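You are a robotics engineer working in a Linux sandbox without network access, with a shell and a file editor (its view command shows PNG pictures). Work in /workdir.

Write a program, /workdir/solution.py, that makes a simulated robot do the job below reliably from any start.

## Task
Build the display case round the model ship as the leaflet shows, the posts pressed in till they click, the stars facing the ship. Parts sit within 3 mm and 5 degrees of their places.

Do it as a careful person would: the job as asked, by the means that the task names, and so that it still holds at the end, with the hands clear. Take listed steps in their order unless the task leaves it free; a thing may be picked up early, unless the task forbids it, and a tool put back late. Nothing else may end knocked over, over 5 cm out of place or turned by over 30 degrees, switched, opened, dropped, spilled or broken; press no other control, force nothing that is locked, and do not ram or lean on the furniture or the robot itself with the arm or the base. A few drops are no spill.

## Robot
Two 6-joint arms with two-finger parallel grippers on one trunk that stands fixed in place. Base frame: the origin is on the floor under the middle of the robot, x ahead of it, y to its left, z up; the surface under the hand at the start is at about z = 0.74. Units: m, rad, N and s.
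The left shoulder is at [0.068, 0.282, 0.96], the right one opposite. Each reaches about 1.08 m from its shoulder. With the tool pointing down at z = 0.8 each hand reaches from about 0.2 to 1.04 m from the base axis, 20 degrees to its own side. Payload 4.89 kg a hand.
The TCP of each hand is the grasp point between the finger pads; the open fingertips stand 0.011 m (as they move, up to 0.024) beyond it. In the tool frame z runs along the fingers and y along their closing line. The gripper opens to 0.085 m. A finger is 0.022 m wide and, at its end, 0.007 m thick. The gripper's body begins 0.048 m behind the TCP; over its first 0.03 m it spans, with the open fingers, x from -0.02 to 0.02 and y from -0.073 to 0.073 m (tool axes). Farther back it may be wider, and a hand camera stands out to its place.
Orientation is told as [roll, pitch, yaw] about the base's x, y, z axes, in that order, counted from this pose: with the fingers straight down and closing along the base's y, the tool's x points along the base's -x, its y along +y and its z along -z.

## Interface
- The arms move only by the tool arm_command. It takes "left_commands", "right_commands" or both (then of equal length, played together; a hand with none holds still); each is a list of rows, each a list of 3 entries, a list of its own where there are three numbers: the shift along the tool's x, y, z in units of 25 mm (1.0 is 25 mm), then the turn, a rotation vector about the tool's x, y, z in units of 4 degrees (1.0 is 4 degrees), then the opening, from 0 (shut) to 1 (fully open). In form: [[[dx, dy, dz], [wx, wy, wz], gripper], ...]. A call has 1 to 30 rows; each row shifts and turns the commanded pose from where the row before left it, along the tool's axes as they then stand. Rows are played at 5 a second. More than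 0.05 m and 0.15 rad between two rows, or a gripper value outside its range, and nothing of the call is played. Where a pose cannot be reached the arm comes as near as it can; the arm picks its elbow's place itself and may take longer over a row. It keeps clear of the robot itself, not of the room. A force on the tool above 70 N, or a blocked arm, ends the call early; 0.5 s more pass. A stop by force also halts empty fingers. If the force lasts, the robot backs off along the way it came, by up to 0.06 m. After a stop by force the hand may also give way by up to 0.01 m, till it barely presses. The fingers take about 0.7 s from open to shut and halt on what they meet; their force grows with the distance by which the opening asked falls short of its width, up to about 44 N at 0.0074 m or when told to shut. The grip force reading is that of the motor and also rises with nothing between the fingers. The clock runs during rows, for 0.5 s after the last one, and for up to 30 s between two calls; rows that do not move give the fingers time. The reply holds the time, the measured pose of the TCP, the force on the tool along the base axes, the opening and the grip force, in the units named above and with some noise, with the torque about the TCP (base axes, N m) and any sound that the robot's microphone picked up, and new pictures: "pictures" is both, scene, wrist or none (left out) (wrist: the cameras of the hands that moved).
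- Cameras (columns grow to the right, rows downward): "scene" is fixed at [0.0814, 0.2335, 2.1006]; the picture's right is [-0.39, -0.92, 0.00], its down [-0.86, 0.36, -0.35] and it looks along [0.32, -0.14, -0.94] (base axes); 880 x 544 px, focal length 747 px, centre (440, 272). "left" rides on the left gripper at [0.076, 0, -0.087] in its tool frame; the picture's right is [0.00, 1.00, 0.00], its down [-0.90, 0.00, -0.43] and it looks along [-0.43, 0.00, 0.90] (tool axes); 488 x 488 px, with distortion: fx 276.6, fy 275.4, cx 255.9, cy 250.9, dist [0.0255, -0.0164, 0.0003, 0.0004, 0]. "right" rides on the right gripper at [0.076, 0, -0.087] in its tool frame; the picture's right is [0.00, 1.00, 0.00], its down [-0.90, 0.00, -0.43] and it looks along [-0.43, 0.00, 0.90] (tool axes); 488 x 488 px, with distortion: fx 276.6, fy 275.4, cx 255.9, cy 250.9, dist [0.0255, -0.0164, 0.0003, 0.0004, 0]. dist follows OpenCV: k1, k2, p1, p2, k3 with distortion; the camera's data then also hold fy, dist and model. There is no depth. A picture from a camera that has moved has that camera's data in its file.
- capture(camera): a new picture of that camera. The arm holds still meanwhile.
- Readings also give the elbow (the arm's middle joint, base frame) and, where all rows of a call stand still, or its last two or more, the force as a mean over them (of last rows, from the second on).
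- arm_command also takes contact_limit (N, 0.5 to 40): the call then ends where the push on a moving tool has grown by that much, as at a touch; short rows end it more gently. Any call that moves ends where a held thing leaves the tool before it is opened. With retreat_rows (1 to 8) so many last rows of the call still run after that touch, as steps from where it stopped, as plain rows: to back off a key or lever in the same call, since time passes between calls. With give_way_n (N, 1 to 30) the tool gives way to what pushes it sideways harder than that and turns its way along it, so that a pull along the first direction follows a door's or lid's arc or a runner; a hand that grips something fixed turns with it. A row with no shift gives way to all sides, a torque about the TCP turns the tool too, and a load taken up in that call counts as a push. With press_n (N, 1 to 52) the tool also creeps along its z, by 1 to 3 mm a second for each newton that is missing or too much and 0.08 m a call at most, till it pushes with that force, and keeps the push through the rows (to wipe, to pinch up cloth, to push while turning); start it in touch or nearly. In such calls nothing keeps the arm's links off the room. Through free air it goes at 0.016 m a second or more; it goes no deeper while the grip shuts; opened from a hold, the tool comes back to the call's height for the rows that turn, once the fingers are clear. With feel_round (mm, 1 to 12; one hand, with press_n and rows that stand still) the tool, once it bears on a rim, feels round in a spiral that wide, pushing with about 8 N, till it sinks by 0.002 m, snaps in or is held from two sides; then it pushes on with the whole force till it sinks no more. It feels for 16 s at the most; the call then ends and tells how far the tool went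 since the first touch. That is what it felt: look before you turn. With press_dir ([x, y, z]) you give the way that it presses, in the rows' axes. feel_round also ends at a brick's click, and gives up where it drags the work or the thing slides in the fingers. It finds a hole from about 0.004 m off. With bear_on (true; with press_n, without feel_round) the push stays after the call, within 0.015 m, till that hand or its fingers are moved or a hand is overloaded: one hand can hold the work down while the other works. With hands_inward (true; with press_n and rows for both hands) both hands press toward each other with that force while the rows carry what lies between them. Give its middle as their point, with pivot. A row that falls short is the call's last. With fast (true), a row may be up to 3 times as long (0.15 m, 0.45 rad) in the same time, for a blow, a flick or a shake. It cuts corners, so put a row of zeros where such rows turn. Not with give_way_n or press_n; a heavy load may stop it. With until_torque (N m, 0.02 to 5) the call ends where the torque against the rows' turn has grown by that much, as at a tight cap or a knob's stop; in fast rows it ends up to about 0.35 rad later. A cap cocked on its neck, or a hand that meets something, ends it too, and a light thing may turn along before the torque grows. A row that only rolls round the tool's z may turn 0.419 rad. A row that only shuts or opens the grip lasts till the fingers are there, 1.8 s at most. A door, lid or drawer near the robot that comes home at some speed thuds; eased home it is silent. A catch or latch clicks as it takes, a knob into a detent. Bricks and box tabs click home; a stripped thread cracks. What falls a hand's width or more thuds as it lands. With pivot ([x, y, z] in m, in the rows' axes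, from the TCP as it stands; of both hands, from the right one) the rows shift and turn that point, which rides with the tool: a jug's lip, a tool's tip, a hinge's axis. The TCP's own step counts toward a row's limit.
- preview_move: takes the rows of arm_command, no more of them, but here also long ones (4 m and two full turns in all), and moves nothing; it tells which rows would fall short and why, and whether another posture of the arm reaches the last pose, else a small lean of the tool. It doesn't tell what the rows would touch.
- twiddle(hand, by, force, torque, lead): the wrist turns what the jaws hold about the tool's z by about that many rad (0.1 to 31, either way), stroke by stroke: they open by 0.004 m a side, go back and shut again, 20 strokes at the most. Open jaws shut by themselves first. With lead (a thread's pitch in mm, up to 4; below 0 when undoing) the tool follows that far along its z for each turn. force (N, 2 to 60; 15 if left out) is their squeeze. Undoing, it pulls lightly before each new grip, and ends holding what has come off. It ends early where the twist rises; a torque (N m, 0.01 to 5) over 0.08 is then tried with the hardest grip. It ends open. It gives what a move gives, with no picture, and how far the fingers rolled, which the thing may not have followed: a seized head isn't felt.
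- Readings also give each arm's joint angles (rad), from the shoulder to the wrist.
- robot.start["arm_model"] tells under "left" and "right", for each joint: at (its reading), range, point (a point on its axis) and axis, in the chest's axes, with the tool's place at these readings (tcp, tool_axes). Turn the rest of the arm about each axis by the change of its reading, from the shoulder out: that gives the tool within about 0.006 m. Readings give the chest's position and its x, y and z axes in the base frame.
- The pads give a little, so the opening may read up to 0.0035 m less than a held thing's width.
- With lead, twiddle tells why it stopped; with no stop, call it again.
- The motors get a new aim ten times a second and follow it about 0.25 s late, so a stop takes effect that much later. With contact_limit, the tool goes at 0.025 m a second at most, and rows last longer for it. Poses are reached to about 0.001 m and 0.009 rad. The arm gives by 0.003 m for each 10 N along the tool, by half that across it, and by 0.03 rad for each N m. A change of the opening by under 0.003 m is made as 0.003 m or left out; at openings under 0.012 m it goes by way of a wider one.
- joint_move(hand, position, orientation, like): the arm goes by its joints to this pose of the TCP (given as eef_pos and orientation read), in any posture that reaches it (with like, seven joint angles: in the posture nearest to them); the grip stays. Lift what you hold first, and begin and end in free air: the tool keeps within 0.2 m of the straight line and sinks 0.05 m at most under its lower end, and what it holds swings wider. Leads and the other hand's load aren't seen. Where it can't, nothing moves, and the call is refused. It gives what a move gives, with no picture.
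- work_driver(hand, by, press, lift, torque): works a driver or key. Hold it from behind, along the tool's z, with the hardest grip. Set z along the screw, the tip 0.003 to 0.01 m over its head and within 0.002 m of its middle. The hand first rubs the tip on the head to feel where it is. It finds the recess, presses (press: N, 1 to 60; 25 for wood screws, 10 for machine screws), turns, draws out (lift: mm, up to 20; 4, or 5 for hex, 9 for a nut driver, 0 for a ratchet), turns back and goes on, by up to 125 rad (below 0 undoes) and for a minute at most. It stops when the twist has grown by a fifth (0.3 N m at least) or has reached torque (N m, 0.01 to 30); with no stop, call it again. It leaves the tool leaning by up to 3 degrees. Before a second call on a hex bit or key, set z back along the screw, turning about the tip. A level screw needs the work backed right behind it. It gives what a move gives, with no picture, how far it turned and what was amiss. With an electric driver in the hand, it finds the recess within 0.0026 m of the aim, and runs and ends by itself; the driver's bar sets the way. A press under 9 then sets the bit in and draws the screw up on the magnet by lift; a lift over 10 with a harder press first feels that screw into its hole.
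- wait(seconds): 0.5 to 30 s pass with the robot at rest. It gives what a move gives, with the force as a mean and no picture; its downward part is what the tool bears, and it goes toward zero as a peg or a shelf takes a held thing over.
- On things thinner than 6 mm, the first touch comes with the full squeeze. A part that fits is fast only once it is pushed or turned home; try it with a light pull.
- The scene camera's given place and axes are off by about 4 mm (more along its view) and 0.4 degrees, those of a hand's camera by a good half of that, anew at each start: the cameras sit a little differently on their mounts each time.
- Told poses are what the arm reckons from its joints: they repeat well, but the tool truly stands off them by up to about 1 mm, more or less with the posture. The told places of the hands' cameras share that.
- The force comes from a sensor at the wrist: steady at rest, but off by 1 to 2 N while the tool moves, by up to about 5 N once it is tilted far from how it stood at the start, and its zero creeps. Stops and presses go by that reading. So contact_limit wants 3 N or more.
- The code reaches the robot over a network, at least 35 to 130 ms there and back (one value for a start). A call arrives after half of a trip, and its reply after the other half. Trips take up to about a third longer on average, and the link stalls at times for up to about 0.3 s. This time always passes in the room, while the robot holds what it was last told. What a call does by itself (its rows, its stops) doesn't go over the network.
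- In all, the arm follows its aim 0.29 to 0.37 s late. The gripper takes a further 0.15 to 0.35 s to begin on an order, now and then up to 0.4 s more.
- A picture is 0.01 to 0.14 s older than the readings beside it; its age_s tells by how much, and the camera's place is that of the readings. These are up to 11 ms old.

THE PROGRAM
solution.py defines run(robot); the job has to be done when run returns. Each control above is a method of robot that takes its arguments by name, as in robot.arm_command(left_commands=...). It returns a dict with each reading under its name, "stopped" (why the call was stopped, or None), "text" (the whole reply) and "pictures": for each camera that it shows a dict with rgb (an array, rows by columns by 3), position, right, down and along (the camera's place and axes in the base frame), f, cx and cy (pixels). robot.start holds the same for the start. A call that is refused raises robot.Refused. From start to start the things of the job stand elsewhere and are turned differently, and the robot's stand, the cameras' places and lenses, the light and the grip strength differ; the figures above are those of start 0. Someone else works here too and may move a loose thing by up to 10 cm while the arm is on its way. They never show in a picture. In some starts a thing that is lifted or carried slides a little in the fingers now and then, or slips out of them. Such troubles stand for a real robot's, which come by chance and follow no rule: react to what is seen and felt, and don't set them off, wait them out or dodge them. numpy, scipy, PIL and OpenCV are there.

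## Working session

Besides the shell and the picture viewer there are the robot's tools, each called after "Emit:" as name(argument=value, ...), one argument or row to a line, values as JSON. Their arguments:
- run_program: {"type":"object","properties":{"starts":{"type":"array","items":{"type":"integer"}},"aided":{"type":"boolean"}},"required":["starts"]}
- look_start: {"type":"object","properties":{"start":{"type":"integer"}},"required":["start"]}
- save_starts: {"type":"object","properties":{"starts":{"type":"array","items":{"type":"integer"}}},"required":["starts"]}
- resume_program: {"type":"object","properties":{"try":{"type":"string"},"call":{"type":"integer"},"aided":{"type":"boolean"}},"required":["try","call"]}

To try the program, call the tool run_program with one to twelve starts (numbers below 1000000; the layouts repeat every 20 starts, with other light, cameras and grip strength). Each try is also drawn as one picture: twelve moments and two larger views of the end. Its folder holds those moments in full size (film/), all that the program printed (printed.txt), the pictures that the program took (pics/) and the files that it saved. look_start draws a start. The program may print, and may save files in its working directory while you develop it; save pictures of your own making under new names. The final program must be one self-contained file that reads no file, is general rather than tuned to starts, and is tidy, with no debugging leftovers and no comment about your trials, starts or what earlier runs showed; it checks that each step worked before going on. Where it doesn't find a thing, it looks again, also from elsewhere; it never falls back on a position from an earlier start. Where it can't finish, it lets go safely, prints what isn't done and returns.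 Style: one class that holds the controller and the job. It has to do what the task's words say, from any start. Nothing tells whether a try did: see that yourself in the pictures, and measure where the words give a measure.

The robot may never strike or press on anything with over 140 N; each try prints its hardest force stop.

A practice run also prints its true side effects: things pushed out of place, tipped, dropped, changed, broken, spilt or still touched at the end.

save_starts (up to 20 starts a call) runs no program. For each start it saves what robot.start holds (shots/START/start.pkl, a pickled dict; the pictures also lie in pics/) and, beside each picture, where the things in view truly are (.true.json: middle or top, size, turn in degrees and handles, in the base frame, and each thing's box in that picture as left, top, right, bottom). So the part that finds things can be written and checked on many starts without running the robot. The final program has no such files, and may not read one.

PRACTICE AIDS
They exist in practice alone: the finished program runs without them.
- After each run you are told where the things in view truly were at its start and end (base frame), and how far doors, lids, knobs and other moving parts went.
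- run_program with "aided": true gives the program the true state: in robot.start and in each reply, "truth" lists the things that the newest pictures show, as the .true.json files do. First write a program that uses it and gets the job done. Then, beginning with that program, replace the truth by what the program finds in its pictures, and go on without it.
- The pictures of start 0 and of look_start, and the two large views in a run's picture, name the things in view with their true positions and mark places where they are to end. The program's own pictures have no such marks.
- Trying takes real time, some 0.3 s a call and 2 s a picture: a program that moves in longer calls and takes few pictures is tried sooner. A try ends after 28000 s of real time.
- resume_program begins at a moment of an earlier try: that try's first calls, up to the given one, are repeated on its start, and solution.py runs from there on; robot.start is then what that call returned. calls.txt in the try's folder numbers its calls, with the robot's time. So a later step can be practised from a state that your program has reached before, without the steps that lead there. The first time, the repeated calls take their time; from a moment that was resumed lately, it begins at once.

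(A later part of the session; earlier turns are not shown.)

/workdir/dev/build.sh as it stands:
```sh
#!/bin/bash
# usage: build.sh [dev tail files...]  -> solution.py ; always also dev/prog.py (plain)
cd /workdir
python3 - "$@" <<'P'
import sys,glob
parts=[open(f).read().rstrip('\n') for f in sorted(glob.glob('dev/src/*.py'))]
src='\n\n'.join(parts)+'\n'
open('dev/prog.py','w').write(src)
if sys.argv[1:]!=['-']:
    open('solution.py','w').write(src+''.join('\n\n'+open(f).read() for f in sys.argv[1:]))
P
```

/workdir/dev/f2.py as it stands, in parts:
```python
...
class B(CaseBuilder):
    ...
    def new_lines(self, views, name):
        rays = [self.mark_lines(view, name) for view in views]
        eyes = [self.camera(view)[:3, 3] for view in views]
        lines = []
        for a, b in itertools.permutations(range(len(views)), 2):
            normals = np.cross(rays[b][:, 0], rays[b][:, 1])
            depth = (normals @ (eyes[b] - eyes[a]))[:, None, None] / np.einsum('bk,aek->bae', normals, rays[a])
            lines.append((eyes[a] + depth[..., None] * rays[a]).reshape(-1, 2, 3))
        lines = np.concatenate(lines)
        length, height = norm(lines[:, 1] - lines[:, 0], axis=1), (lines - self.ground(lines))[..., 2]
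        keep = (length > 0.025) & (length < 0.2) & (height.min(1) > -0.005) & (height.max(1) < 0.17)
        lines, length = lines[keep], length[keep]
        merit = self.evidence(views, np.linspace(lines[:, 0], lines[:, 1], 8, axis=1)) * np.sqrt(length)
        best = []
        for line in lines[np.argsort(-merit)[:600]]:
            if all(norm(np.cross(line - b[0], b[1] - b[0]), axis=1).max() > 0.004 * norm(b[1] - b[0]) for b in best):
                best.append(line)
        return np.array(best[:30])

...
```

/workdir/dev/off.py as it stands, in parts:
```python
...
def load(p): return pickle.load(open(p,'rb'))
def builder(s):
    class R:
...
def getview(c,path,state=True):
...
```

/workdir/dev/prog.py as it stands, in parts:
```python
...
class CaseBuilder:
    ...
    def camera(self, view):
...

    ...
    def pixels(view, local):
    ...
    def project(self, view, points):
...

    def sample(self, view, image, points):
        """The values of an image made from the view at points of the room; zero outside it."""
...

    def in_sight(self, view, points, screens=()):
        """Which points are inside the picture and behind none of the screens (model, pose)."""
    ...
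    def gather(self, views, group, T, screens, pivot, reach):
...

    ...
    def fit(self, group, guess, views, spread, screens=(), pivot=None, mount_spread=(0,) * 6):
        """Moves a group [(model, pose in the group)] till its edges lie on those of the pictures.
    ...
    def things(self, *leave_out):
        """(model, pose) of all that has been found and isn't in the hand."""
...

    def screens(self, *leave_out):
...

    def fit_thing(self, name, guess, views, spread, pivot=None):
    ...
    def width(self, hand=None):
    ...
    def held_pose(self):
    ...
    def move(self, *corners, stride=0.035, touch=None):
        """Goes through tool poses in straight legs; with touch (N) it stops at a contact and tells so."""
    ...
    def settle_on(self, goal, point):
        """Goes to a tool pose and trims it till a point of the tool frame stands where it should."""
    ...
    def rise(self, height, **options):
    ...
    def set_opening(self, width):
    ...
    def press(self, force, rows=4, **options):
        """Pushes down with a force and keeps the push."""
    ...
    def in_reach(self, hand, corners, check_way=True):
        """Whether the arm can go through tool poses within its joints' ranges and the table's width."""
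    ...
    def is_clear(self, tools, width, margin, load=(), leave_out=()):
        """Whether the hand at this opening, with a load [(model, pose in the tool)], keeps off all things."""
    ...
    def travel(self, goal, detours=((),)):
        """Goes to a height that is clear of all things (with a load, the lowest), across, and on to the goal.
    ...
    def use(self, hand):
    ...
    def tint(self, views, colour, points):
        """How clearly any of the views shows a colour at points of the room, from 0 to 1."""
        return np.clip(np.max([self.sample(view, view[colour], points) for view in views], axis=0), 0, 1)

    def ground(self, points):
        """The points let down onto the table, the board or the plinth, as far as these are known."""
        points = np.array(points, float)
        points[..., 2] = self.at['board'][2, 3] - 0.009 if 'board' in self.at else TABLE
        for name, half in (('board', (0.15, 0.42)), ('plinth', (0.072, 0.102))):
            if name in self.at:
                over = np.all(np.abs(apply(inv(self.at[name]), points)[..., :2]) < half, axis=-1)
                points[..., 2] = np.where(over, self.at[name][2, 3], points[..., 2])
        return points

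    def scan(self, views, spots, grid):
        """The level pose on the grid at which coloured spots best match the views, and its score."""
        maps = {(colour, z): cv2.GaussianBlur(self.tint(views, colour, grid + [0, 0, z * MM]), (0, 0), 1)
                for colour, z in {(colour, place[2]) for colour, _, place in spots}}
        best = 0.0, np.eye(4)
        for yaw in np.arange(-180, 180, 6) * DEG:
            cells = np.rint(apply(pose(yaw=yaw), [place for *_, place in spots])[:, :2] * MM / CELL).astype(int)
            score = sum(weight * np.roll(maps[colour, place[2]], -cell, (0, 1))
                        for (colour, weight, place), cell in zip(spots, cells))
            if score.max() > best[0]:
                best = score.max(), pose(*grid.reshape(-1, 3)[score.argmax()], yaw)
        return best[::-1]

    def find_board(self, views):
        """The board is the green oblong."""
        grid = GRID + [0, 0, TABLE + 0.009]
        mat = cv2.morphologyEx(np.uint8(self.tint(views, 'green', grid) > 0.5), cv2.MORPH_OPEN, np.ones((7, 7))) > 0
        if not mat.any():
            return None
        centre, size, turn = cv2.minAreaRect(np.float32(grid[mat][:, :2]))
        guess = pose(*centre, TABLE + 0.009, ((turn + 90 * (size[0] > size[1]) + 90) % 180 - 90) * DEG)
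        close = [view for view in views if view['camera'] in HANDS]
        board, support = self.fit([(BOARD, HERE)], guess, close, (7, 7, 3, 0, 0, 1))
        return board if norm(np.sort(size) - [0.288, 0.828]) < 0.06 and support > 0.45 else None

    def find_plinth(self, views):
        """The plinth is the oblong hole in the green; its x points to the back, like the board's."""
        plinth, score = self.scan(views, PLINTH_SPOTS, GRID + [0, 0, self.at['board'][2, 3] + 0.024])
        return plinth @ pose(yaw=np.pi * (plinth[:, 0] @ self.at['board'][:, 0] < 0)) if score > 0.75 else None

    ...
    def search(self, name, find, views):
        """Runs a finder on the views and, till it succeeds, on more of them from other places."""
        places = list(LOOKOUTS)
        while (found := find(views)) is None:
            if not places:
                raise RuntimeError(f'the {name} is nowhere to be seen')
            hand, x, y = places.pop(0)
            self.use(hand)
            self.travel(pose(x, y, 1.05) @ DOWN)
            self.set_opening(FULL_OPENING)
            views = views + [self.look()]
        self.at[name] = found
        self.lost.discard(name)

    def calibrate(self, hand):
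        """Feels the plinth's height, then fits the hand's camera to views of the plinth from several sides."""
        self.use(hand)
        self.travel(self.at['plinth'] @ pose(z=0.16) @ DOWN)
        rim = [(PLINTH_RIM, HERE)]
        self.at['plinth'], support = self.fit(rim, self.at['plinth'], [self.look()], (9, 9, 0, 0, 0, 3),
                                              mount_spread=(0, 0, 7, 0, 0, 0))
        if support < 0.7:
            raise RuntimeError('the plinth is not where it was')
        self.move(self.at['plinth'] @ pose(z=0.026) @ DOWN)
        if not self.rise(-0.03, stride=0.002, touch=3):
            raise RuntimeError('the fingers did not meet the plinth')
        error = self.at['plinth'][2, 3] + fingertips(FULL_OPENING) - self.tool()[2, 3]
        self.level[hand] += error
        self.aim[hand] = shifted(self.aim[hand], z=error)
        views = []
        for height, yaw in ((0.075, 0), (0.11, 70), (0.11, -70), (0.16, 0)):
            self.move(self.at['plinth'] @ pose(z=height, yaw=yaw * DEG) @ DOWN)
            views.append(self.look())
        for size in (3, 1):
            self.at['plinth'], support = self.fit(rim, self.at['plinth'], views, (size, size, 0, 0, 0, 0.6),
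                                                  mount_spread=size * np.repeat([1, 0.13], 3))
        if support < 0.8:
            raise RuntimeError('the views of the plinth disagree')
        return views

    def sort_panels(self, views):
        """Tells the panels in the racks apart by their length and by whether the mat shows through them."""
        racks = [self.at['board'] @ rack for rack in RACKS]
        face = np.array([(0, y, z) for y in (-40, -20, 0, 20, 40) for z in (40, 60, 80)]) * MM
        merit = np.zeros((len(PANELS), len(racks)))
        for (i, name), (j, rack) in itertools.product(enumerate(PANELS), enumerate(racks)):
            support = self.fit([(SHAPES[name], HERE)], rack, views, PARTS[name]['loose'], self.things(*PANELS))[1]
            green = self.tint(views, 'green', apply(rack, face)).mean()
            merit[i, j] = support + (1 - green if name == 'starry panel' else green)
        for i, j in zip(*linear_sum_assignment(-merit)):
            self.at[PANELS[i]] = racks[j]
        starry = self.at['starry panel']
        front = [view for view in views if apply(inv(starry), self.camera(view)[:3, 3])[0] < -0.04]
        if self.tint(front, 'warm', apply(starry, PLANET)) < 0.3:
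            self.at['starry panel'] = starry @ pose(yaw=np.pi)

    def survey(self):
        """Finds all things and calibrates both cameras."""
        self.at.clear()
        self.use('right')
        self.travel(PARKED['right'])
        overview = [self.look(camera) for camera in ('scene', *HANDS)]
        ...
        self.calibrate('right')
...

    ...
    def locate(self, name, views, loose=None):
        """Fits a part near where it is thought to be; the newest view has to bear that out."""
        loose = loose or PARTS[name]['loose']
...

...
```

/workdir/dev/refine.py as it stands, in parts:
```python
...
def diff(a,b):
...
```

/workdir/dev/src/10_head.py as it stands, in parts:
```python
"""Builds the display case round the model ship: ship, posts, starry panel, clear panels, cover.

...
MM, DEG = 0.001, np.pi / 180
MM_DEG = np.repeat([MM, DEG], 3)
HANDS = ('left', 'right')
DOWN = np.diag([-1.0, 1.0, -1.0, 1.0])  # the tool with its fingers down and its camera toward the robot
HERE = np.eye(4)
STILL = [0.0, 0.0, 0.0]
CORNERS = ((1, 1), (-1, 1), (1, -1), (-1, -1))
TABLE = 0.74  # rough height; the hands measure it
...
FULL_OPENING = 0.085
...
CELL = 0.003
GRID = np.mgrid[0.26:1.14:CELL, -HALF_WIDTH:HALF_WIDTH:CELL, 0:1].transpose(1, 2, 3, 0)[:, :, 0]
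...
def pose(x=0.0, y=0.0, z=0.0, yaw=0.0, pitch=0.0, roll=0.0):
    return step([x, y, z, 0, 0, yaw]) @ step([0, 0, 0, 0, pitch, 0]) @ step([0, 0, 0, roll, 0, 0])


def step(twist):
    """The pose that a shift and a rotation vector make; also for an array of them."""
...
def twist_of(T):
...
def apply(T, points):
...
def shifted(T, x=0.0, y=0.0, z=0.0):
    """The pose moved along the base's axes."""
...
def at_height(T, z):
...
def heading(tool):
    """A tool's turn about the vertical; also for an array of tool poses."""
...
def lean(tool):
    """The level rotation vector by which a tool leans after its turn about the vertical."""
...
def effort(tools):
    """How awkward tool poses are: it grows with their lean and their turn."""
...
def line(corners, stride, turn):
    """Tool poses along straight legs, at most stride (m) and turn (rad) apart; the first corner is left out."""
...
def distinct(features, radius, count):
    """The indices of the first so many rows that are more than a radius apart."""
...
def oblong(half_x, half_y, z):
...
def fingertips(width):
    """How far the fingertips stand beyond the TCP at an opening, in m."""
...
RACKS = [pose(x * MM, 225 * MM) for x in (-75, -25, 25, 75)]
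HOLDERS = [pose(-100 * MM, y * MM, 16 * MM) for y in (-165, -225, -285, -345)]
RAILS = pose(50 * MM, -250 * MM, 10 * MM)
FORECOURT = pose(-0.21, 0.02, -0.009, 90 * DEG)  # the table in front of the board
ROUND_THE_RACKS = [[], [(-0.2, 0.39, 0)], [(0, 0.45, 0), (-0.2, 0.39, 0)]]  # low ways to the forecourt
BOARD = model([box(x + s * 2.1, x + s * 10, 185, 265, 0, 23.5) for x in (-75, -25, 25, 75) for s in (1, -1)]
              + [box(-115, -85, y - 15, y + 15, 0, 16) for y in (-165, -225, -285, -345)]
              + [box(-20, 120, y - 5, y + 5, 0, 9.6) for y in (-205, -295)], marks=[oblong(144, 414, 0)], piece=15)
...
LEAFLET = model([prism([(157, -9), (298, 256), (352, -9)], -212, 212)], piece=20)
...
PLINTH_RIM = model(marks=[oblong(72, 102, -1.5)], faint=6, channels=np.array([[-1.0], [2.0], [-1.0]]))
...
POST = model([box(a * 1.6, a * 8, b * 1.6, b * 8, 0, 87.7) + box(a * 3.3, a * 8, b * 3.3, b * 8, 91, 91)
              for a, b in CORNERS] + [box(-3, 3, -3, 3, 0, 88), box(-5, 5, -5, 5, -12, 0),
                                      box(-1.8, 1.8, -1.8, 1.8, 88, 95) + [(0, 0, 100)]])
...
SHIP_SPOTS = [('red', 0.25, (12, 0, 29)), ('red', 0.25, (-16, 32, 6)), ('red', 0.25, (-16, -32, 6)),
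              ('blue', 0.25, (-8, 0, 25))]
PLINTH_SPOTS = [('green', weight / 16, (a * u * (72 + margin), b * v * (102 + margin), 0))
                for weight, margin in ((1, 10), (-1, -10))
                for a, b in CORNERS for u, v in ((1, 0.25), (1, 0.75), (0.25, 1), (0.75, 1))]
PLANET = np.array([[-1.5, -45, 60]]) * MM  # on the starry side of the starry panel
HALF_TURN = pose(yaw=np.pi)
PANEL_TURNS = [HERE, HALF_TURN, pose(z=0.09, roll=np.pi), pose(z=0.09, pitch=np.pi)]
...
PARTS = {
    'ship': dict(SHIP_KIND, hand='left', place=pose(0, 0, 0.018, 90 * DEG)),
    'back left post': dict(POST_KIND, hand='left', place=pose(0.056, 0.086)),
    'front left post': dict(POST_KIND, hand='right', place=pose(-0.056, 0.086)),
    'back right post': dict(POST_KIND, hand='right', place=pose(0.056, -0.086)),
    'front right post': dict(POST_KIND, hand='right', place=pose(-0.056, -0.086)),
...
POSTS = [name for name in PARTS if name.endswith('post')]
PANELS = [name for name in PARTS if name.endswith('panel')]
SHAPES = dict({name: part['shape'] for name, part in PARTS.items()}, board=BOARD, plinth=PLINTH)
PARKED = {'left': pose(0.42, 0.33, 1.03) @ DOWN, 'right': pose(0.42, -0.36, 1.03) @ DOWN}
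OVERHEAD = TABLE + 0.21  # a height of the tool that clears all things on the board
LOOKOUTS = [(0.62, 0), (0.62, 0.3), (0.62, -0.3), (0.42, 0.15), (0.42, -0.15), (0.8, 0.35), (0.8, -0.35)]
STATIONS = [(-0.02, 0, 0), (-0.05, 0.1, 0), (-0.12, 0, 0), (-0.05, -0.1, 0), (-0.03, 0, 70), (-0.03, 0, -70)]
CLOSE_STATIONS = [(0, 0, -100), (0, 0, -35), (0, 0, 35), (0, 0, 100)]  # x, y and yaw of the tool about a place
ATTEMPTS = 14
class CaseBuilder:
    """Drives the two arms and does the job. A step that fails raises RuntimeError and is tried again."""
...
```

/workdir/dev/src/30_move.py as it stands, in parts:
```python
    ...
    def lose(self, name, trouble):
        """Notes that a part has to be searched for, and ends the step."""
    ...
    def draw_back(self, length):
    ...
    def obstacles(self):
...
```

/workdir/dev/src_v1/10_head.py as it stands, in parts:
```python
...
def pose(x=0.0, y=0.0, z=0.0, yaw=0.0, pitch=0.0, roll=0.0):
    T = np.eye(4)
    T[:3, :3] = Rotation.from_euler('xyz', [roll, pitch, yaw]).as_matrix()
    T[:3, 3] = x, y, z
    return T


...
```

```bash
cd /workdir/dev; python3 - <<'P'
s=open('src/10_head.py').read()
s=s.replace("""    return step([x, y, z, 0, 0, yaw]) @ step([0, 0, 0, 0, pitch, 0]) @ step([0, 0, 0, roll, 0, 0])
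""","""    T = np.eye(4)
    T[:3, :3], T[:3, 3] = Rotation.from_euler('xyz', [roll, pitch, yaw]).as_matrix(), (x, y, z)
    return T
""")
open('src/10_head.py','w').write(s)
P
cat > src/40_find.py <<'EOF'
    # ----- Finding things by colour -----

    def tint(self, views, colour, points):
        """How clearly any of the views shows a colour at points of the room, from 0 to 1."""
        return np.clip(np.max([self.sample(view, view[colour], points) for view in views], axis=0), 0, 1)

    def ground(self, points):
        """The points let down onto the table, the board or the plinth, as far as these are known."""
        points = np.array(points, float)
        points[..., 2] = self.at['board'][2, 3] - 0.009 if 'board' in self.at else TABLE
        for name, half in (('board', (0.15, 0.42)), ('plinth', (0.072, 0.102))):
            if name in self.at:
                over = np.all(np.abs(apply(inv(self.at[name]), points)[..., :2]) < half, axis=-1)
                points[..., 2] = np.where(over, self.at[name][2, 3], points[..., 2])
        return points

    def scan(self, views, spots, grid):
        """The level pose on the grid at which coloured spots best match the views, and its score."""
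        maps = {(colour, z): cv2.GaussianBlur(self.tint(views, colour, grid + [0, 0, z * MM]), (0, 0), 1)
                for colour, z in {(colour, place[2]) for colour, _, place in spots}}
        best = HERE, 0.0
        for yaw in np.arange(-180, 180, 6) * DEG:
            cells = np.rint(apply(pose(yaw=yaw), [place for *_, place in spots])[:, :2] * MM / CELL).astype(int)
            score = sum(weight * np.roll(maps[colour, place[2]], -cell, (0, 1))
                        for (colour, weight, place), cell in zip(spots, cells))
            if score.max() > best[1]:
                best = pose(*grid.reshape(-1, 3)[score.argmax()], yaw), score.max()
        return best

    def find_board(self, views):
        """The board is the green oblong."""
        grid = GRID + [0, 0, TABLE + 0.009]
        mat = cv2.morphologyEx(np.uint8(self.tint(views, 'green', grid) > 0.5), cv2.MORPH_OPEN, np.ones((7, 7))) > 0
        if not mat.any():
            return None
        centre, size, turn = cv2.minAreaRect(np.float32(grid[mat][:, :2]))
        guess = pose(*centre, TABLE + 0.009, ((turn + 90 * (size[0] > size[1]) + 90) % 180 - 90) * DEG)
        close = [view for view in views if view['camera'] in HANDS]
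        board, support = self.fit([(BOARD, HERE)], guess, close, (7, 7, 3, 0, 0, 1))
        return board if norm(np.sort(size) - [0.288, 0.828]) < 0.06 and support > 0.45 else None

    def find_plinth(self, views):
        """The plinth is the oblong hole in the green; its x points to the back, like the board's."""
        plinth, score = self.scan(views, PLINTH_SPOTS, GRID + [0, 0, self.at['board'][2, 3] + 0.024])
        return plinth @ pose(yaw=np.pi * (plinth[:, 0] @ self.at['board'][:, 0] < 0)) if score > 0.75 else None

    def find_ship(self, views):
        ship, score = self.scan(views, SHIP_SPOTS, self.ground(GRID))
        return ship if score > 0.6 else None

    def orient_stars(self, T, views):
        """Turns the starry panel so that its planet is where the views show it, or else is hidden from them."""
        def merit(T):
            planet = apply(T, PLANET)
            facing = [view for view in views if apply(inv(T), self.camera(view)[:3, 3])[0] < -0.04
                      and self.in_sight(view, planet, self.screens('starry panel')).all()]
            return np.sign(self.tint(facing, 'warm', planet)[0] - 0.3) if facing else 0
        return max((T @ turn for turn in PANEL_TURNS), key=merit)

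    # ----- Finding a fallen part by its straight edges -----

    @staticmethod
    def direction(run):
        return np.rint(np.arctan2(run[..., 1], run[..., 0]) * 12 / np.pi).astype(int) % 12

    def marked(self, view, uv):
        """The mean of a view's marks under polylines given in pixels."""
        u, v = np.moveaxis(np.rint((uv[..., 1:, :] + uv[..., :-1, :]) / 2).astype(int), -1, 0)
        _, rows, columns = view['marks'].shape
        marks = view['marks'][self.direction(np.diff(uv, axis=-2)), np.clip(v, 0, rows - 1), np.clip(u, 0, columns - 1)]
        return marks.reshape(len(uv), -1).mean(1)

    def evidence(self, views, polylines):
        """How well polylines of the room lie on edges that nothing known accounts for, from -0.5 to 1."""
        return np.mean([self.marked(view, self.project(view, polylines)) for view in views], axis=0)

    def mark_lines(self, view):
        """Marks in a view, by direction, the straight edges that nothing known accounts for; gives rays to their ends."""
        r, g, b = np.log(cv2.GaussianBlur(view['rgb'], (0, 0), 0.6) + 10).transpose(2, 0, 1)
        detector = cv2.createLineSegmentDetector(cv2.LSD_REFINE_STD, 0.6, 0.6, 1.0)
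        ends = np.concatenate([detector.detect(np.uint8(np.clip(image, 0, 255)))[0].reshape(-1, 2, 2)
                               for image in (38 * (r + b) - 170, 128 + 100 * (r - g), 128 + 100 * (r - b))])
        ends = ends[norm(ends[:, 1] - ends[:, 0], axis=1) > 12]
        known = self.gather([view], self.obstacles(), HERE, (), HERE, 1)
        known = np.stack([known['uv'] - known['tangent'], known['uv'] + known['tangent']], 1)
        marks = view['marks'] = np.full((12, *r.shape), -0.5, np.float32)
        for lines, value, thickness in ((ends, 0.5, 5), (ends, 1, 2), (known, 0, 6)):
            for (start, end), k in zip(np.rint(lines).astype(int), self.direction(lines[:, 1] - lines[:, 0])):
                for near in (k - 1, k, k + 1):
                    cv2.line(marks[near % 12], start, end, value, thickness)
        for shape, T in view['screens'] + [(LEAFLET, self.at['board'])]:
            for corners, layer in itertools.product(shape['solids'], marks):
                outline = self.project(view, apply(T, np.multiply(corners, MM)))
                cv2.fillConvexPoly(layer, cv2.convexHull(np.int32(outline)), 0)
        marks[:, [0, -1]] = marks[:, :, [0, -1]] = 0
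        ends = ends[self.marked(view, np.linspace(ends[:, 0], ends[:, 1], 6, axis=1)) > 0.5]
        lens = np.r_[np.c_[np.diag(view['focal']), view['centre']], [[0, 0, 1]]]
        rays = cv2.convertPointsToHomogeneous(cv2.undistortPoints(ends.reshape(-1, 1, 2), lens, view['dist']))
        return rays.reshape(-1, 2, 3) @ self.camera(view)[:3, :3].T

    def new_lines(self, views):
        """Straight edges of the room, as pairs of ends, that several views show and nothing known accounts for."""
        lines = []
        for (rays, eye), (other_rays, other_eye) in itertools.permutations(
                [(self.mark_lines(view), self.camera(view)[:3, 3]) for view in views], 2):
            normals = np.cross(other_rays[:, 0], other_rays[:, 1])
            depth = (normals @ (other_eye - eye))[:, None, None] / np.einsum('bk,aek->bae', normals, rays)
            lines.append((eye + depth[..., None] * rays).reshape(-1, 2, 3))
        lines = np.concatenate(lines)
        length, height = norm(lines[:, 1] - lines[:, 0], axis=1), (lines - self.ground(lines))[..., 2]
        keep = (length > 0.025) & (length < 0.2) & (height.min(1) > -0.005) & (height.max(1) < 0.17)
        merit = self.evidence(views, np.linspace(*lines[keep].swapaxes(0, 1), 8, axis=1)) * np.sqrt(length[keep])
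        lines = lines[keep][np.argsort(-merit)]
        run = (lines[:, 1] - lines[:, 0]) / norm(lines[:, 1] - lines[:, 0], axis=1, keepdims=True)
        moment = np.cross(lines[:, 0] - np.median(lines[:200, 0], axis=0), run)
        features = run[:, :, None] * np.c_[0.05 * run, moment][:, None]  # the same for all pieces of one line
        return lines[distinct(features.reshape(-1, 18), 0.005, 30)]

    def boxes_along(self, lines, half, count=60000):
        """Random poses of a box's middle that lay one of its long edges on one of the lines."""
        ends = self.random.choice(lines, count)
        run = (ends[:, 1] - ends[:, 0]) * self.random.choice((1, -1), (count, 1))
        side = np.cross(run, self.random.normal(size=(count, 3)))
        axis, each = self.random.choice(np.flatnonzero(half > 0.02), count), np.arange(count)
        poses, spot = np.tile(HERE, (count, 1, 1)), np.tile(np.r_[half, 0], (count, 1))
        for k, direction in enumerate((run, side, np.cross(run, side))):
            poses[each, :3, (axis + k) % 3] = direction / norm(direction, axis=1, keepdims=True)
        spot[each, axis] = self.random.uniform(-1, 1, count) * (np.maximum(half[axis] - norm(run, axis=1) / 2, 0) + 0.004)
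        poses[:, :3, 3] = ends.mean(1) - np.einsum('nij,nj->ni', poses[:, :3], spot)
        return poses

    def find_fallen(self, name, views):
        """Lays a part's box along new edges, shakes the best poses into place, and fits the part to those."""
        views, part = views[-len(STATIONS):], PARTS[name]
        half = np.array(part['body']) * MM
        middle = pose(z=half[2])
        wires = np.unique([(np.roll((0, *corner), k) * (half > 0.002) + np.outer(np.linspace(-1, 1, 7), np.eye(3)[k])) * half
                           for k in np.flatnonzero(half > 0.02) for corner in CORNERS], axis=0)
        poses = self.boxes_along(self.new_lines(views), half)
        for shake in (3, 2, 1, 0.5, 0):
            points = wires @ poses[:, None, :3, :3].swapaxes(2, 3) + poses[:, None, None, :3, 3]
            above = (self.ground(points) - points)[..., 2].max((1, 2)) < 0.006
            poses = poses[above][np.argsort(-self.evidence(views, points[above]))[:3000]]
            extent = poses[:, :3, :3] * half ** 2 @ poses[:, :3, :3].swapaxes(1, 2) / (2 * half.max())
            poses = poses[distinct(np.c_[poses[:, :3, 3], extent.reshape(-1, 9)], 0.007, 60 if shake else 6)]
            if shake:
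                noise = self.random.normal(0, shake * MM, (100 * len(poses), 6))
                noise[:, 3:] /= np.sqrt(half @ half - half ** 2)
                poses = np.r_[poses, poses.repeat(100, 0) @ step(noise)]
        guesses = [*poses @ inv(middle), self.place_of(name), self.stand_of(name)]
        fits = [self.refit(name, guess, views) for guess in guesses]
        T, support = max(fits, key=lambda fit: fit[1] + self.evidence(views, apply(fit[0] @ middle, wires)[None])[0])
        return T if support > 0.55 else None

    def refit(self, name, guess, views):
        """Fits a part that may lie any way round a rough pose; a post or the cover is also tried upside down."""
        middle = pose(z=PARTS[name]['body'][2] * MM if name != 'ship' else 0.015)
        over = middle @ pose(roll=np.pi) @ inv(middle)
        guesses, spread = ([guess] * 4, (6, 6, 6, 8, 8, 5)) if name == 'ship' else \
            ([guess, guess @ over] * 2, (2, 2, 4, 2, 2, 10)) if name in POSTS else ([guess, guess @ over], (2,) * 6)
        return max((self.fit_thing(name, T, views, spread, T @ middle) for T in guesses), key=lambda fit: fit[1])

    # ----- Looking about -----

    def look_round(self, place, height, stations):
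        """Views of a place from those stations that the hand can get to."""
        x, y = np.clip(place[:2], (0.4, -0.45), (0.84, 0.42))
        if not self.held:
            self.use('left' if y > 0.15 else 'right' if y < -0.2 else self.hand)
            self.travel(at_height(self.aim[self.hand], max(OVERHEAD, self.aim[self.hand][2, 3])))
            self.set_opening(FULL_OPENING)
        views = []
        for dx, dy, yaw in stations:
            tool = pose(x + dx, y + dy, height + 0.1 * bool(self.held), yaw * DEG) @ DOWN
            if self.is_clear([tool], FULL_OPENING, 0.01) and self.in_reach(self.hand, [tool]):
                self.travel(tool)
                views.append(self.look())
        return views

    def search(self, name, find, views):
        """Runs a finder on the views and, till it succeeds, on more of them from other places."""
        places = list(LOOKOUTS)
        while len(views) < 3 or (found := find(views)) is None:
            if not places:
                raise RuntimeError(f'the {name} is nowhere to be seen')
            views = views + self.look_round(places.pop(0), OVERHEAD, STATIONS)
        return found

    def calibrate(self, hand):
        """Feels the plinth's height, then fits the hand's camera to views of the plinth from several sides."""
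        self.use(hand)
        self.travel(self.at['plinth'] @ pose(z=0.16) @ DOWN)
        rim = [(PLINTH_RIM, HERE)]
        self.at['plinth'], support = self.fit(rim, self.at['plinth'], [self.look()], (9, 9, 0, 0, 0, 3),
                                              mount_spread=(0, 0, 7, 0, 0, 0))
        if support < 0.7:
            raise RuntimeError('the plinth is not where it was')
        self.move(self.at['plinth'] @ pose(z=0.026) @ DOWN)
        if not self.rise(-0.03, stride=0.002, touch=3):
            raise RuntimeError('the fingers did not meet the plinth')
        error = self.at['plinth'][2, 3] + fingertips(FULL_OPENING) - self.tool()[2, 3]
        self.level[hand] += error
        self.aim[hand] = shifted(self.aim[hand], z=error)
        views = []
        for height, yaw in ((0.075, 0), (0.11, 70), (0.11, -70), (0.16, 0)):
            self.move(self.at['plinth'] @ pose(z=height, yaw=yaw * DEG) @ DOWN)
            views.append(self.look())
        for size in (3, 1):
            self.at['plinth'], support = self.fit(rim, self.at['plinth'], views, (size, size, 0, 0, 0, 0.6),
                                                  mount_spread=size * np.repeat([1, 0.13], 3))
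        if support < 0.8:
            raise RuntimeError('the views of the plinth disagree')
        return views

    def sort_panels(self, views):
        """Tells the panels in the racks apart by their length and by whether the mat shows through them."""
        racks = [self.at['board'] @ rack for rack in RACKS]
        face = np.array([(0, y, z) for y in (-40, -20, 0, 20, 40) for z in (40, 60, 80)]) * MM
        merit = np.zeros((len(PANELS), len(racks)))
        for (i, name), (j, rack) in itertools.product(enumerate(PANELS), enumerate(racks)):
            support = self.fit([(SHAPES[name], HERE)], rack, views, PARTS[name]['loose'], self.things(*PANELS))[1]
            green = self.tint(views, 'green', apply(rack, face)).mean()
            merit[i, j] = support + (1 - green if name == 'starry panel' else green)
        for i, j in zip(*linear_sum_assignment(-merit)):
            self.stand[PANELS[i]] = RACKS[j]

    def survey(self):
        """Finds all things and calibrates both cameras."""
        self.at.clear()
        self.use('right')
        self.travel(PARKED['right'])
        overview = [self.look(camera) for camera in ('scene', *HANDS)]
        self.at['board'] = self.search('board', self.find_board, overview)
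        self.at['plinth'] = self.search('plinth', self.find_plinth, overview)
        self.calibrate('right')
        views = self.calibrate('left')
        board = self.at['board'] = self.fit_thing('board', self.at['board'], views, (3, 3, 0, 0, 0, 0.5))[0]
        for shift, yaw in ((pose(-0.02, 0.225, 0.19), 0), (pose(0, 0.225, 0.14), -90)):
            self.travel(board @ shift @ pose(yaw=yaw * DEG) @ DOWN)
            views.append(self.look())
        self.stand = dict(zip(['ship', *POSTS, 'cover'], [FORECOURT, *HOLDERS, RAILS]))
        self.sort_panels(views)
        self.at.update({name: self.stand_of(name) for name in PARTS if name != 'ship'})
        self.at['starry panel'] = self.orient_stars(self.at['starry panel'], views)
        self.at['ship'] = self.search('ship', self.find_ship, overview)

    def set_plinth(self, plinth):
        """Notes the plinth's pose; the parts that are in go with it."""
        self.at['plinth'] = plinth
        self.at.update({name: self.place_of(name) for name in self.home})

    def follow_plinth(self, view, pivot):
        """Fits the plinth anew, with the posts that are in."""
        posts = [name for name in POSTS if name in self.home]
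        group = [(PLINTH_RIM, HERE)] + [(POST, PARTS[name]['place']) for name in posts]
        plinth, support = self.fit(group, self.at['plinth'], [view], (2, 2, 0, 0, 0, 1), self.screens('plinth', *posts), pivot)
        if support < 0.45:
            self.lost['plinth'] = self.at['plinth']
            raise RuntimeError('the plinth is not where it was')
        self.set_plinth(plinth)

    def locate(self, name, views, loose):
        """Fits a part near where it is thought to be; the newest view has to bear that out."""
        guesses = [self.at[name] @ step(self.random.normal(0, loose) * MM_DEG * k) for k in (0, 0, 1, 1)]
        if name == 'ship' and name not in self.home and len(views) == 1 and self.find_ship(views) is not None:
            guesses += [self.find_ship(views)] * 2
        T, support = max((self.fit_thing(name, guess, views, loose) for guess in guesses), key=lambda fit: fit[1])
        if self.support([(SHAPES[name], HERE)], T, views[-1:], self.screens(name)) < 0.45:
            self.lose(name, 'is not where it was')
        self.at[name] = T

    def find_base_again(self, views):
        """Searches for the board and the plinth; the parts that wait on the board go with it."""
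        board, plinth = self.at['board'], self.at['plinth']
        overview = views + [self.look('scene')]
        self.at['board'] = at_height(self.search('board', self.find_board, overview), board[2, 3])
        self.at.update({name: self.at['board'] @ inv(board) @ self.at[name] for name in PARTS if name in self.at})
        guess = at_height(self.search('plinth', self.find_plinth, overview), plinth[2, 3])
        views = self.look_round(guess[:, 3], OVERHEAD, CLOSE_STATIONS)
        self.set_plinth(self.fit([(PLINTH_RIM, HERE)], guess, views, (5, 5, 0, 0, 0, 3))[0])

    def find_again(self, name):
        """Searches for a thing, first round where it was last, and has a close look at it."""
        last = self.lost[name]
        views = self.look_round(last[:, 3], OVERHEAD, STATIONS)
        if name == 'plinth':
            self.find_base_again(views)
        else:
            finder = self.find_ship if name == 'ship' else functools.partial(self.find_fallen, name)
            T = self.at[name] = self.search(name, finder, views)
            corners = apply(T, SHAPES[name]['wires'])
            close = self.look_round(corners.mean((0, 1)), corners[..., 2].max() + 0.05, CLOSE_STATIONS)
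            views = self.sightings[name] = close if len(close) > 1 else close + views
            T = self.refit(name, T, views)[0]
            if name in PANELS:
                T = max((T @ turn for turn in PANEL_TURNS), key=lambda U: np.trace(inv(last) @ U))
            self.at[name] = self.orient_stars(T, views) if name == 'starry panel' else T
        del self.lost[name]
EOF
cat > src/50_job.py <<'EOF'
    # ----- The job -----

    def place_of(self, name):
        return self.at['plinth'] @ PARTS[name]['place']

    def stand_of(self, name):
        return self.at['board'] @ self.stand[name]

    def targets(self, name):
        """The poses in which a part is in its place, and those in which it rests on its stand."""
        turns = PARTS[name]['turns']
        return self.place_of(name) @ turns, self.stand_of(name) @ [*turns, HALF_TURN]

    def serves(self, hand, name, tool, backs):
        """Whether a hand can take up a pose on a part, and the poses back from it, with its fingers open."""
        tools = [tool, *(tool @ pose(*back) for back in [(0, 0, -0.02), (0, 0, -0.05), *backs])]
        return (self.is_clear(tools, PARTS[name]['opening'], 0.5 * MM)
                and self.in_reach(hand, [tool, shifted(tool, z=0.04), *tools[2:]]))

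    def plan_placing(self, hand, name, targets, hold):
        """The easiest of the targets that a hand with this hold on a part can bring it to, if any."""
        for target in targets[np.argsort(effort(targets @ hold))]:
            if self.serves(hand, name, target @ hold, ()):
                return target
        return None

    def plan_grasp(self, name):
        """The easiest hand and tool pose to take a part with, so that it can go to its place or else to its stand.
        After repeated fumbles other grips get their chance."""
        part, both = PARTS[name], self.targets(name)
        costs, holds = part['holds']
        tools = (self.at[name] @ part['turns'])[:, None] @ holds
        onward = np.array([effort(targets[:, None] @ holds).min(0) for targets in both]) + [[0], [40]]
        costs = costs + effort(tools) + onward[:, None]
        costs += np.random.default_rng(self.fumbles).uniform(0, 10 * max(self.fumbles - 2, 0), costs.shape)
        order = np.transpose(np.unravel_index(np.argsort(costs, axis=None), costs.shape))
        for hand, (way, turn, hold) in itertools.product(sorted(HANDS, key=lambda h: h != part['hand']), order):
            if (costs[way, turn, hold] < 300 and self.serves(hand, name, tools[turn, hold], part['looks'])
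                    and self.plan_placing(hand, name, both[way], holds[hold]) is not None):
                self.at[name] = self.at[name] @ part['turns'][turn]
                return hand, tools[turn, hold]
        self.lose(name, 'lies where no hand can take it')

    def fetch(self, name):
        part, views = PARTS[name], self.sightings.pop(name, [])
        self.fumbles += 1
        for look in part['looks']:
            hand, tool = self.plan_grasp(name)
            self.use(hand)
            self.travel(tool @ pose(*look))
            self.set_opening(part['opening'])
            views.append(self.look())
            self.locate(name, views, part['loose'])
        hand, tool = self.plan_grasp(name)
        self.use(hand)
        self.travel(tool @ pose(z=-0.05))
        self.set_opening(part['opening'])
        if self.settle_on(tool @ pose(z=-0.045), STILL) or self.move(self.aim[hand] @ pose(z=0.045), stride=0.005, touch=5):
            self.draw_back(0.04)
            self.lose(name, 'could not be reached for something in the way')
        self.set_opening(0.0)
        if not 0.6 < self.width() / part['width'] < 1.6:
            self.set_opening(part['opening'])
            self.draw_back(0.05)
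            self.lose(name, 'was not between the fingers')
        grasp = inv(tool) @ self.at.pop(name)
        if name == 'ship':  # the pads turn it square to them
            grasp = step(np.r_[STILL, np.cross(grasp[:3, 1], [0, np.sign(grasp[1, 1]), 0])]) @ grasp
            grasp[1, 3] = 0
        self.grasp = step(twist_of(inv(self.tool()) @ tool) * [1, 0, 1, 0, 1, 0]) @ grasp
        self.held, self.fumbles, self.misses = name, 0, 0
        self.home.discard(name)
        self.rise(0.02, stride=0.008)

    def holding_at(self, T, height):
        """The tool's pose with the held part at a height over a pose."""
        return shifted(T, z=height) @ inv(self.grasp)

    def hover_over(self, T):
        """Carries the held part over a pose, looks, and fits the part anew: it may have slid in the fingers."""
        name, part = self.held, PARTS[self.held]
        if name == 'ship' and norm((self.held_pose() - self.at['plinth'])[:2, 3]) > 0.25:
            self.travel(self.holding_at(shifted(T, *(self.stand_of(name) - T)[:3, 3]), 0.055), ROUND_THE_RACKS)
        self.travel(self.holding_at(T, part['depth'] + part['play'] + 0.005))
        view = self.look()
        if part['slide']:
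            pads = shifted(self.held_pose(), *(self.tool() @ pose(z=0.018) - self.held_pose())[:3, 3])
            fits = [self.fit_thing(name, shifted(self.held_pose(), z=-drop), [view], part['slide'], pads)
                    for drop in np.arange(-0.006, part['play'], 0.003)]
            found, support = max(fits, key=lambda fit: fit[1])
            if support > 0.5:
                self.grasp = inv(self.tool()) @ found
        return view

    def lower_into(self, T):
        """Lowers the held part into a pose by touch, feeling round if it missed before; tells whether it went in."""
        part = PARTS[self.held]
        foot = apply(self.grasp, [0, 0, part['shape']['low'][2]])
        if not self.settle_on(self.holding_at(T, part['depth'] + 0.005), foot):
            self.rise(-part['depth'] - 0.01, stride=0.003, touch=5)
        if self.misses and (self.held_pose() - T)[2, 3] > part['slack']:
            self.press(8, rows=2, feel_round=3)
        return (self.held_pose() - T)[2, 3] < part['slack']

    def let_go(self, T):
        """Takes the push off without lifting, opens the fingers and draws them back."""
        name = self.held
        self.move(at_height(self.aim[self.hand], self.tool()[2, 3] - 0.7 * MM))
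        self.held, self.at[name] = None, T
        self.set_opening(PARTS[name]['opening'])
        self.draw_back(0.05)

    def set_down(self):
        """Puts the held part on its stand."""
        name = self.held
        stand = self.plan_placing(self.hand, name, self.targets(name)[1], inv(self.grasp))
        if stand is None:
            raise RuntimeError(f'the {name} cannot be set down')
        self.hover_over(stand)
        self.lower_into(stand)
        self.let_go(stand)

    def seat(self, name):
        """Puts the held part in its place; if its grip does not serve, it is set down to be taken afresh."""
        part = PARTS[name]
        place = self.plan_placing(self.hand, name, self.targets(name)[0], inv(self.grasp))
        if place is None or self.misses > 2:
            self.set_down()
            self.lose(name, 'was set down for a new grip')
        within = inv(self.at['plinth']) @ place
        self.follow_plinth(self.hover_over(place), place)
        place, self.clicked = self.at['plinth'] @ within, False
        if not self.lower_into(place):
            self.misses += 1
            self.move(at_height(self.aim[self.hand], self.holding_at(place, part['depth'] + 0.01)[2, 3]), stride=0.01)
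            raise RuntimeError(f'the {name} did not go in')
        for force in part['forces'][:4 if norm(lean(self.tool())) < 10 * DEG else 1]:
            if not self.clicked and (self.held_pose() - place)[2, 3] > -0.003:
                self.press(force)
        down = self.clicked if name in POSTS else abs((self.held_pose() - place)[2, 3]) < 1.5 * MM
        self.let_go(place)
        if down:
            self.home.add(name)

    def push_home(self, name):
        """Pushes on the top of a part with the fingertips, and so feels whether it is down."""
        part = PARTS[name]
        top = self.place_of(name) @ pose(*part['top']) @ pose(z=fingertips(part['gap']))
        tool = min((top @ pose(yaw=k * np.pi / 2) @ DOWN for k in range(4)), key=lambda T: abs(heading(T) - heading(self.tool())))
        self.travel(shifted(tool, z=0.02))
        self.set_opening(part['gap'])
        self.clicked = False
        touched = self.settle_on(shifted(tool, z=0.014), [0, 0, 0.02]) or self.rise(-0.02, stride=0.003, touch=4)
        for force in part['forces']:
            if touched and not self.clicked and (self.tool() - tool)[2, 3] < 0.008:
                self.press(force)
        height = (self.tool() - tool)[2, 3]
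        self.rise(0.03, stride=0.01)
        if not self.clicked and abs(height) > 1.5 * MM:
            self.lose(name, f'was felt {height / MM:.0f} mm off its height')
        self.home.add(name)

    def is_in(self, name):
        """Whether a part has gone into its place, though maybe not yet all the way down."""
        errors = [twist_of(inv(place) @ self.at[name]) for place in self.targets(name)[0]]
        return any(norm(e[:2]) < 0.003 and abs(e[2]) < PARTS[name]['slack'] and norm(e[3:]) < 5 * DEG for e in errors)

    def inspect(self, name):
        """Looks from above whether a part is in its place, and whether the ship is still in its own."""
        self.travel(self.at['plinth'] @ pose(z=0.16) @ DOWN)
        self.set_opening(FULL_OPENING)
        view = self.look()
        self.follow_plinth(view, self.at['plinth'])
        for checked in [name] + ['ship'] * (name not in ('ship', 'cover')):
            self.locate(checked, [view], (0.7, 0.4, 1, 0.1, 0.5, 0.3) if checked in PANELS else PARTS[checked]['loose'])
            if checked == 'starry panel':
                self.at[checked] = self.orient_stars(self.at[checked], [view])
            if not self.is_in(checked):
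                self.lose(checked, 'is not in its place')
            self.at[checked] = self.place_of(checked)
            self.done.add(checked)

    def undone(self):
        return [name for name in PARTS if name not in self.done]

    def install_next(self):
        """Gets the first part that is not yet in its place there, from whatever state it is in."""
        for name in list(self.lost):
            self.find_again(name)
        name = self.held or self.undone()[0]
        if not self.held and not self.is_in(name):
            self.fetch(name)
        if self.held:
            self.seat(name)
        if name not in self.home:
            self.push_home(name)
        self.inspect(name)

    def persist(self, action):
        """Tries a step till it works; tells whether it did."""
        for _ in range(ATTEMPTS):
            try:
                action()
                return True
            except (RuntimeError, self.robot.Refused) as trouble:
                print(f"{self.reading['t']:.0f} s: {trouble}")
        return False

    def build(self):
        going = self.persist(self.survey)
        while going and self.undone():
            going = self.persist(self.install_next)
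        self.persist(lambda: self.held and self.set_down())
        self.persist(lambda: self.travel(PARKED[self.hand]))
        print('Not done: ' + ', '.join(self.undone()) if self.undone() else 'The display case is built.')


def run(robot):
    CaseBuilder(robot).build()
EOF
./build.sh -; time python3 -c "import prog"; awk 'length>120{print FILENAME": "FNR": "length}' src/*.py; wc -l prog.py
```

```text
src/10_head.py: 180: 124
src/20_see.py: 129: 121
src/30_move.py: 114: 123
src/40_find.py: 78: 122
src/40_find.py: 128: 122
src/40_find.py: 137: 125
src/40_find.py: 256: 127
src/50_job.py: 58: 124
src/50_job.py: 149: 130
1179 prog.py
real	0m1.266s
user	0m1.023s
sys	0m0.177s
```

```bash
cd /workdir/dev; cat > ed.py <<'EOF'
import glob
def rep(*pairs):
    files={f:open(f).read() for f in sorted(glob.glob('/workdir/dev/src/*.py'))}
    for a,b in zip(pairs[::2],pairs[1::2]):
        hits=[f for f,s in files.items() for _ in range(s.count(a))]
        assert len(hits)==1,(len(hits),a)
        files[hits[0]]=files[hits[0]].replace(a,b)
    for f,s in files.items(): open(f,'w').write(s)
EOF
python3 - <<'P'
from ed import rep
rep("""            self.misses += 1
            self.move(at_height(self.aim[self.hand], self.holding_at(place, part['depth'] + 0.01)[2, 3]), stride=0.01)
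""","""            self.rise(0.015, stride=0.005)
""",
"""        if place is None or self.misses > 2:
""","""        self.tries += 1
        if place is None or self.tries > 3:
""",
"if self.misses and (self.held_pose()","if self.tries > 1 and (self.held_pose()",
"self.held, self.fumbles, self.misses = name, 0, 0","self.held, self.fumbles, self.tries = name, 0, 0",
"        self.misses = 0  # how often the held part has failed to go in","        self.tries = 0  # how often the held part has been brought to its place",
"[:3, 3]), 0.055), ROUND","[:3, 3]), 0.035), ROUND",
'''        """Puts the held part on its stand."""
''','''        """Puts the held part on its stand or, where the hand can't get there, on the table in front of the board."""
''',
"""            raise RuntimeError(f'the {name} cannot be set down')
""","""            corners = apply(self.held_pose(), SHAPES[name]['wires']).reshape(-1, 3)
            stand = shifted(self.held_pose(), *(self.at['board'] @ FORECOURT)[:3, 3] - corners[corners[:, 2].argmin()])
""",
"return marks.reshape(len(uv), -1).mean(1)","return marks.mean(tuple(range(1, marks.ndim)))",
"""        ends = np.concatenate([detector.detect(np.uint8(np.clip(image, 0, 255)))[0].reshape(-1, 2, 2)
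                               for image in (38 * (r + b) - 170, 128 + 100 * (r - g), 128 + 100 * (r - b))])
        ends = ends[norm(ends[:, 1] - ends[:, 0], axis=1) > 12]
        known = self.gather([view], self.obstacles(), HERE, (), HERE, 1)
        known = np.stack([known['uv'] - known['tangent'], known['uv'] + known['tangent']], 1)
""","""        found = [detector.detect(np.uint8(np.clip(image, 0, 255)))[0]
                 for image in (38 * (r + b) - 170, 128 + 100 * (r - g), 128 + 100 * (r - b))]
        ends = np.concatenate([lines.reshape(-1, 2, 2) for lines in found if lines is not None])
        ends = ends[norm(ends[:, 1] - ends[:, 0], axis=1) > 12]
        known = self.gather([view], self.obstacles(), HERE, (), HERE, 1)
        known = np.stack([known['uv'] - known['tangent'], known['uv'] + known['tangent']], 1) if known else ends[:0]
""",
"""        ends = ends[self.marked(view, np.linspace(ends[:, 0], ends[:, 1], 6, axis=1)) > 0.5]
        lens =""","""        new = self.marked(view, np.linspace(ends[:, 0], ends[:, 1], 6, axis=1)) > 0.5
        lens =""",
"return rays.reshape(-1, 2, 3) @ self.camera","return rays.reshape(-1, 2, 3)[new] @ self.camera",
"""        merit = self.evidence(views, np.linspace(*lines""","""        if not keep.any():
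            return lines[keep]
        merit = self.evidence(views, np.linspace(*lines""",
"""        poses = self.boxes_along(self.new_lines(views), half)
""","""        lines = self.new_lines(views)
        if not len(lines):
            return None
        poses = self.boxes_along(lines, half)
""",
"""        else:
            finder = self.find_ship""","""        else:
            self.at.pop(name, None)
            finder = self.find_ship""")
P
./build.sh -
cat > f4.py <<'EOF'
from off import *
import time, sys
def centre(name,T): sh=SHAPES[name]; return apply(T,(sh['low']+sh['high'])/2)
TN={'ship':'model ship','post':'corner post','cover':'clear cover'}
def tname(name): return TN.get(name.split()[-1]) or {'starry panel': name, 'front panel': 'long clear panel'}.get(name, 'short clear panel')
def cases(pat):
    for r in sorted(glob.glob(f'/workdir/runs/{pat}')):
        ds=sorted((load(p) for p in glob.glob(r+'/drop_*.pkl')),key=lambda d:d['views'][0])
        yield r,int(r.rsplit('start',1)[1]),ds
def stands(c): c.stand=dict(zip(['ship',*POSTS,'cover',*PANELS],[FORECOURT,*HOLDERS,RAILS,*[RACKS[j] for j in (3,1,0,2)]]))
if __name__=='__main__':
    res={}
    for r,s,ds in cases(sys.argv[1]):
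        c=builder(s); found={}
        for d in ds:
            name=d['name']; views=[getview(c,f"{r}/v{n:03d}.pkl") for n in d['views'][:-1]]; c.at=dict(d['at'],**found); c.held=None; stands(c)
            if name in PANELS: c.stand[name]=inv(c.at['board'])@d['origin']
            t0=time.time(); T=c.refit(name,c.find_ship(views),views)[0] if name=='ship' else c.find_fallen(name,views)
            if T is None: print(s,name,'NONE',flush=True); continue
            err=min(norm(centre(name,T)-[0,0,0.0025]-t['centre']) for t in d['truth'] if t['name']==tname(name))/MM
            print(s,f'{name:17s}',len(views),f'{time.time()-t0:4.1f}s q {c.support([(SHAPES[name],HERE)],T,views,c.screens(name)):.2f} err {err:.0f}','  <<<<'*int(err>5),flush=True)
            found[name]=T; res[s,name]=T
    pickle.dump(res,open(f'found_{sys.argv[1][:3]}.pkl','wb'))
EOF
export OMP_NUM_THREADS=1 OPENBLAS_NUM_THREADS=1; (python3 f4.py '013_*' > f13.txt 2>&1 & python3 f4.py '014_*' > f14.txt 2>&1; wait); paste <(cut -c1-58 f13.txt | awk '{printf "%-58s\n",$0}') f14.txt
```

```text
100 starry panel      6  7.0s q 0.84 err 2                	120 back left post    6  8.2s q 0.78 err 4 
100 right panel       6  6.4s q 0.90 err 1                	120 front left post   6  8.7s q 0.62 err 1 
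100 left panel        6  6.9s q 0.91 err 1                	120 front right post  6  8.6s q 0.80 err 4 
100 front panel       6  5.5s q 0.79 err 3                	121 back left post    6  8.1s q 0.79 err 3 
100 cover NONE                                            	121 back right post   6  8.9s q 0.76 err 2 
101 left panel        6  6.8s q 0.75 err 3                	121 front right post  6  9.5s q 0.83 err 1 
101 front panel       6  7.3s q 0.90 err 2                	122 ship              6  1.7s q 0.92 err 4 
101 cover             6  7.3s q 0.91 err 4                	122 back left post    6  8.2s q 0.80 err 3 
103 starry panel      6  8.4s q 0.90 err 4                	122 front left post   6  9.7s q 0.88 err 3 
103 right panel       6  6.2s q 0.79 err 2                	122 back right post   6  7.3s q 0.84 err 4 
103 left panel        6  6.8s q 0.88 err 3                	126 back left post    6  7.4s q 0.84 err 2 
103 front panel       6  6.3s q 0.84 err 2                	126 front left post   6  8.1s q 0.74 err 9   <<<<
103 cover             6  5.1s q 0.57 err 5   <<<<         	126 front right post  6  8.8s q 0.86 err 2 
106 left panel        6  5.8s q 0.74 err 1                	127 ship              6  1.4s q 0.93 err 5   <<<<
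106 front panel       6  6.9s q 0.73 err 1                	127 back left post    6  7.4s q 0.92 err 4 
106 cover             6  6.8s q 0.87 err 1                	129 ship              6  1.7s q 0.84 err 3 
107 starry panel      6  6.4s q 0.79 err 4                	129 back left post    6  8.5s q 0.81 err 6   <<<<
107 right panel       6  6.5s q 0.73 err 1                	129 front left post   6  8.2s q 0.80 err 5   <<<<
110 right panel       6  6.3s q 0.75 err 4                	129 back right post   6  8.2s q 0.77 err 4 
110 left panel        6  6.0s q 0.76 err 9   <<<<         	130 back left post    6  8.1s q 0.93 err 1 
110 front panel       6  6.3s q 0.89 err 3                	133 ship              6  1.7s q 0.87 err 5 
110 cover             6  6.6s q 0.82 err 4                	133 back left post    6 11.5s q 0.82 err 4 
113 right panel       6  6.1s q 0.92 err 3                	133 front left post   6  8.1s q 0.78 err 4 
113 left panel        6  6.3s q 0.80 err 2                	133 back right post   6  9.0s q 0.59 err 6   <<<<
113 front panel       6  7.0s q 0.65 err 110   <<<<       	134 ship              6  1.3s q 0.86 err 4 
113 cover             6  9.6s q 0.77 err 3                	134 front left post   6  7.4s q 0.64 err 10   <<<<
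114 right panel       6  5.2s q 0.72 err 2                	134 back right post   6  7.5s q 0.84 err 4 
114 left panel        6  5.2s q 0.75 err 1                	134 front right post  6  8.4s q 0.88 err 4 
114 front panel       6  5.4s q 0.63 err 2                	136 ship              6  1.6s q 0.94 err 4 
114 cover             6  7.5s q 0.89 err 4                	136 front left post   6  7.6s q 0.87 err 3 
116 left panel        6  6.1s q 0.75 err 5                	136 back right post   6  7.4s q 0.81 err 2 
116 front panel NONE                                      	136 front right post  6  7.0s q 0.79 err 4 
116 cover             6  6.4s q 0.85 err 2                	
118 starry panel      6  4.8s q 0.80 err 4                	
118 right panel NONE                                      	
118 left panel        6  5.8s q 0.72 err 4                	
118 front panel       6  6.1s q 0.73 err 3                	
118 cover NONE                                            	
```

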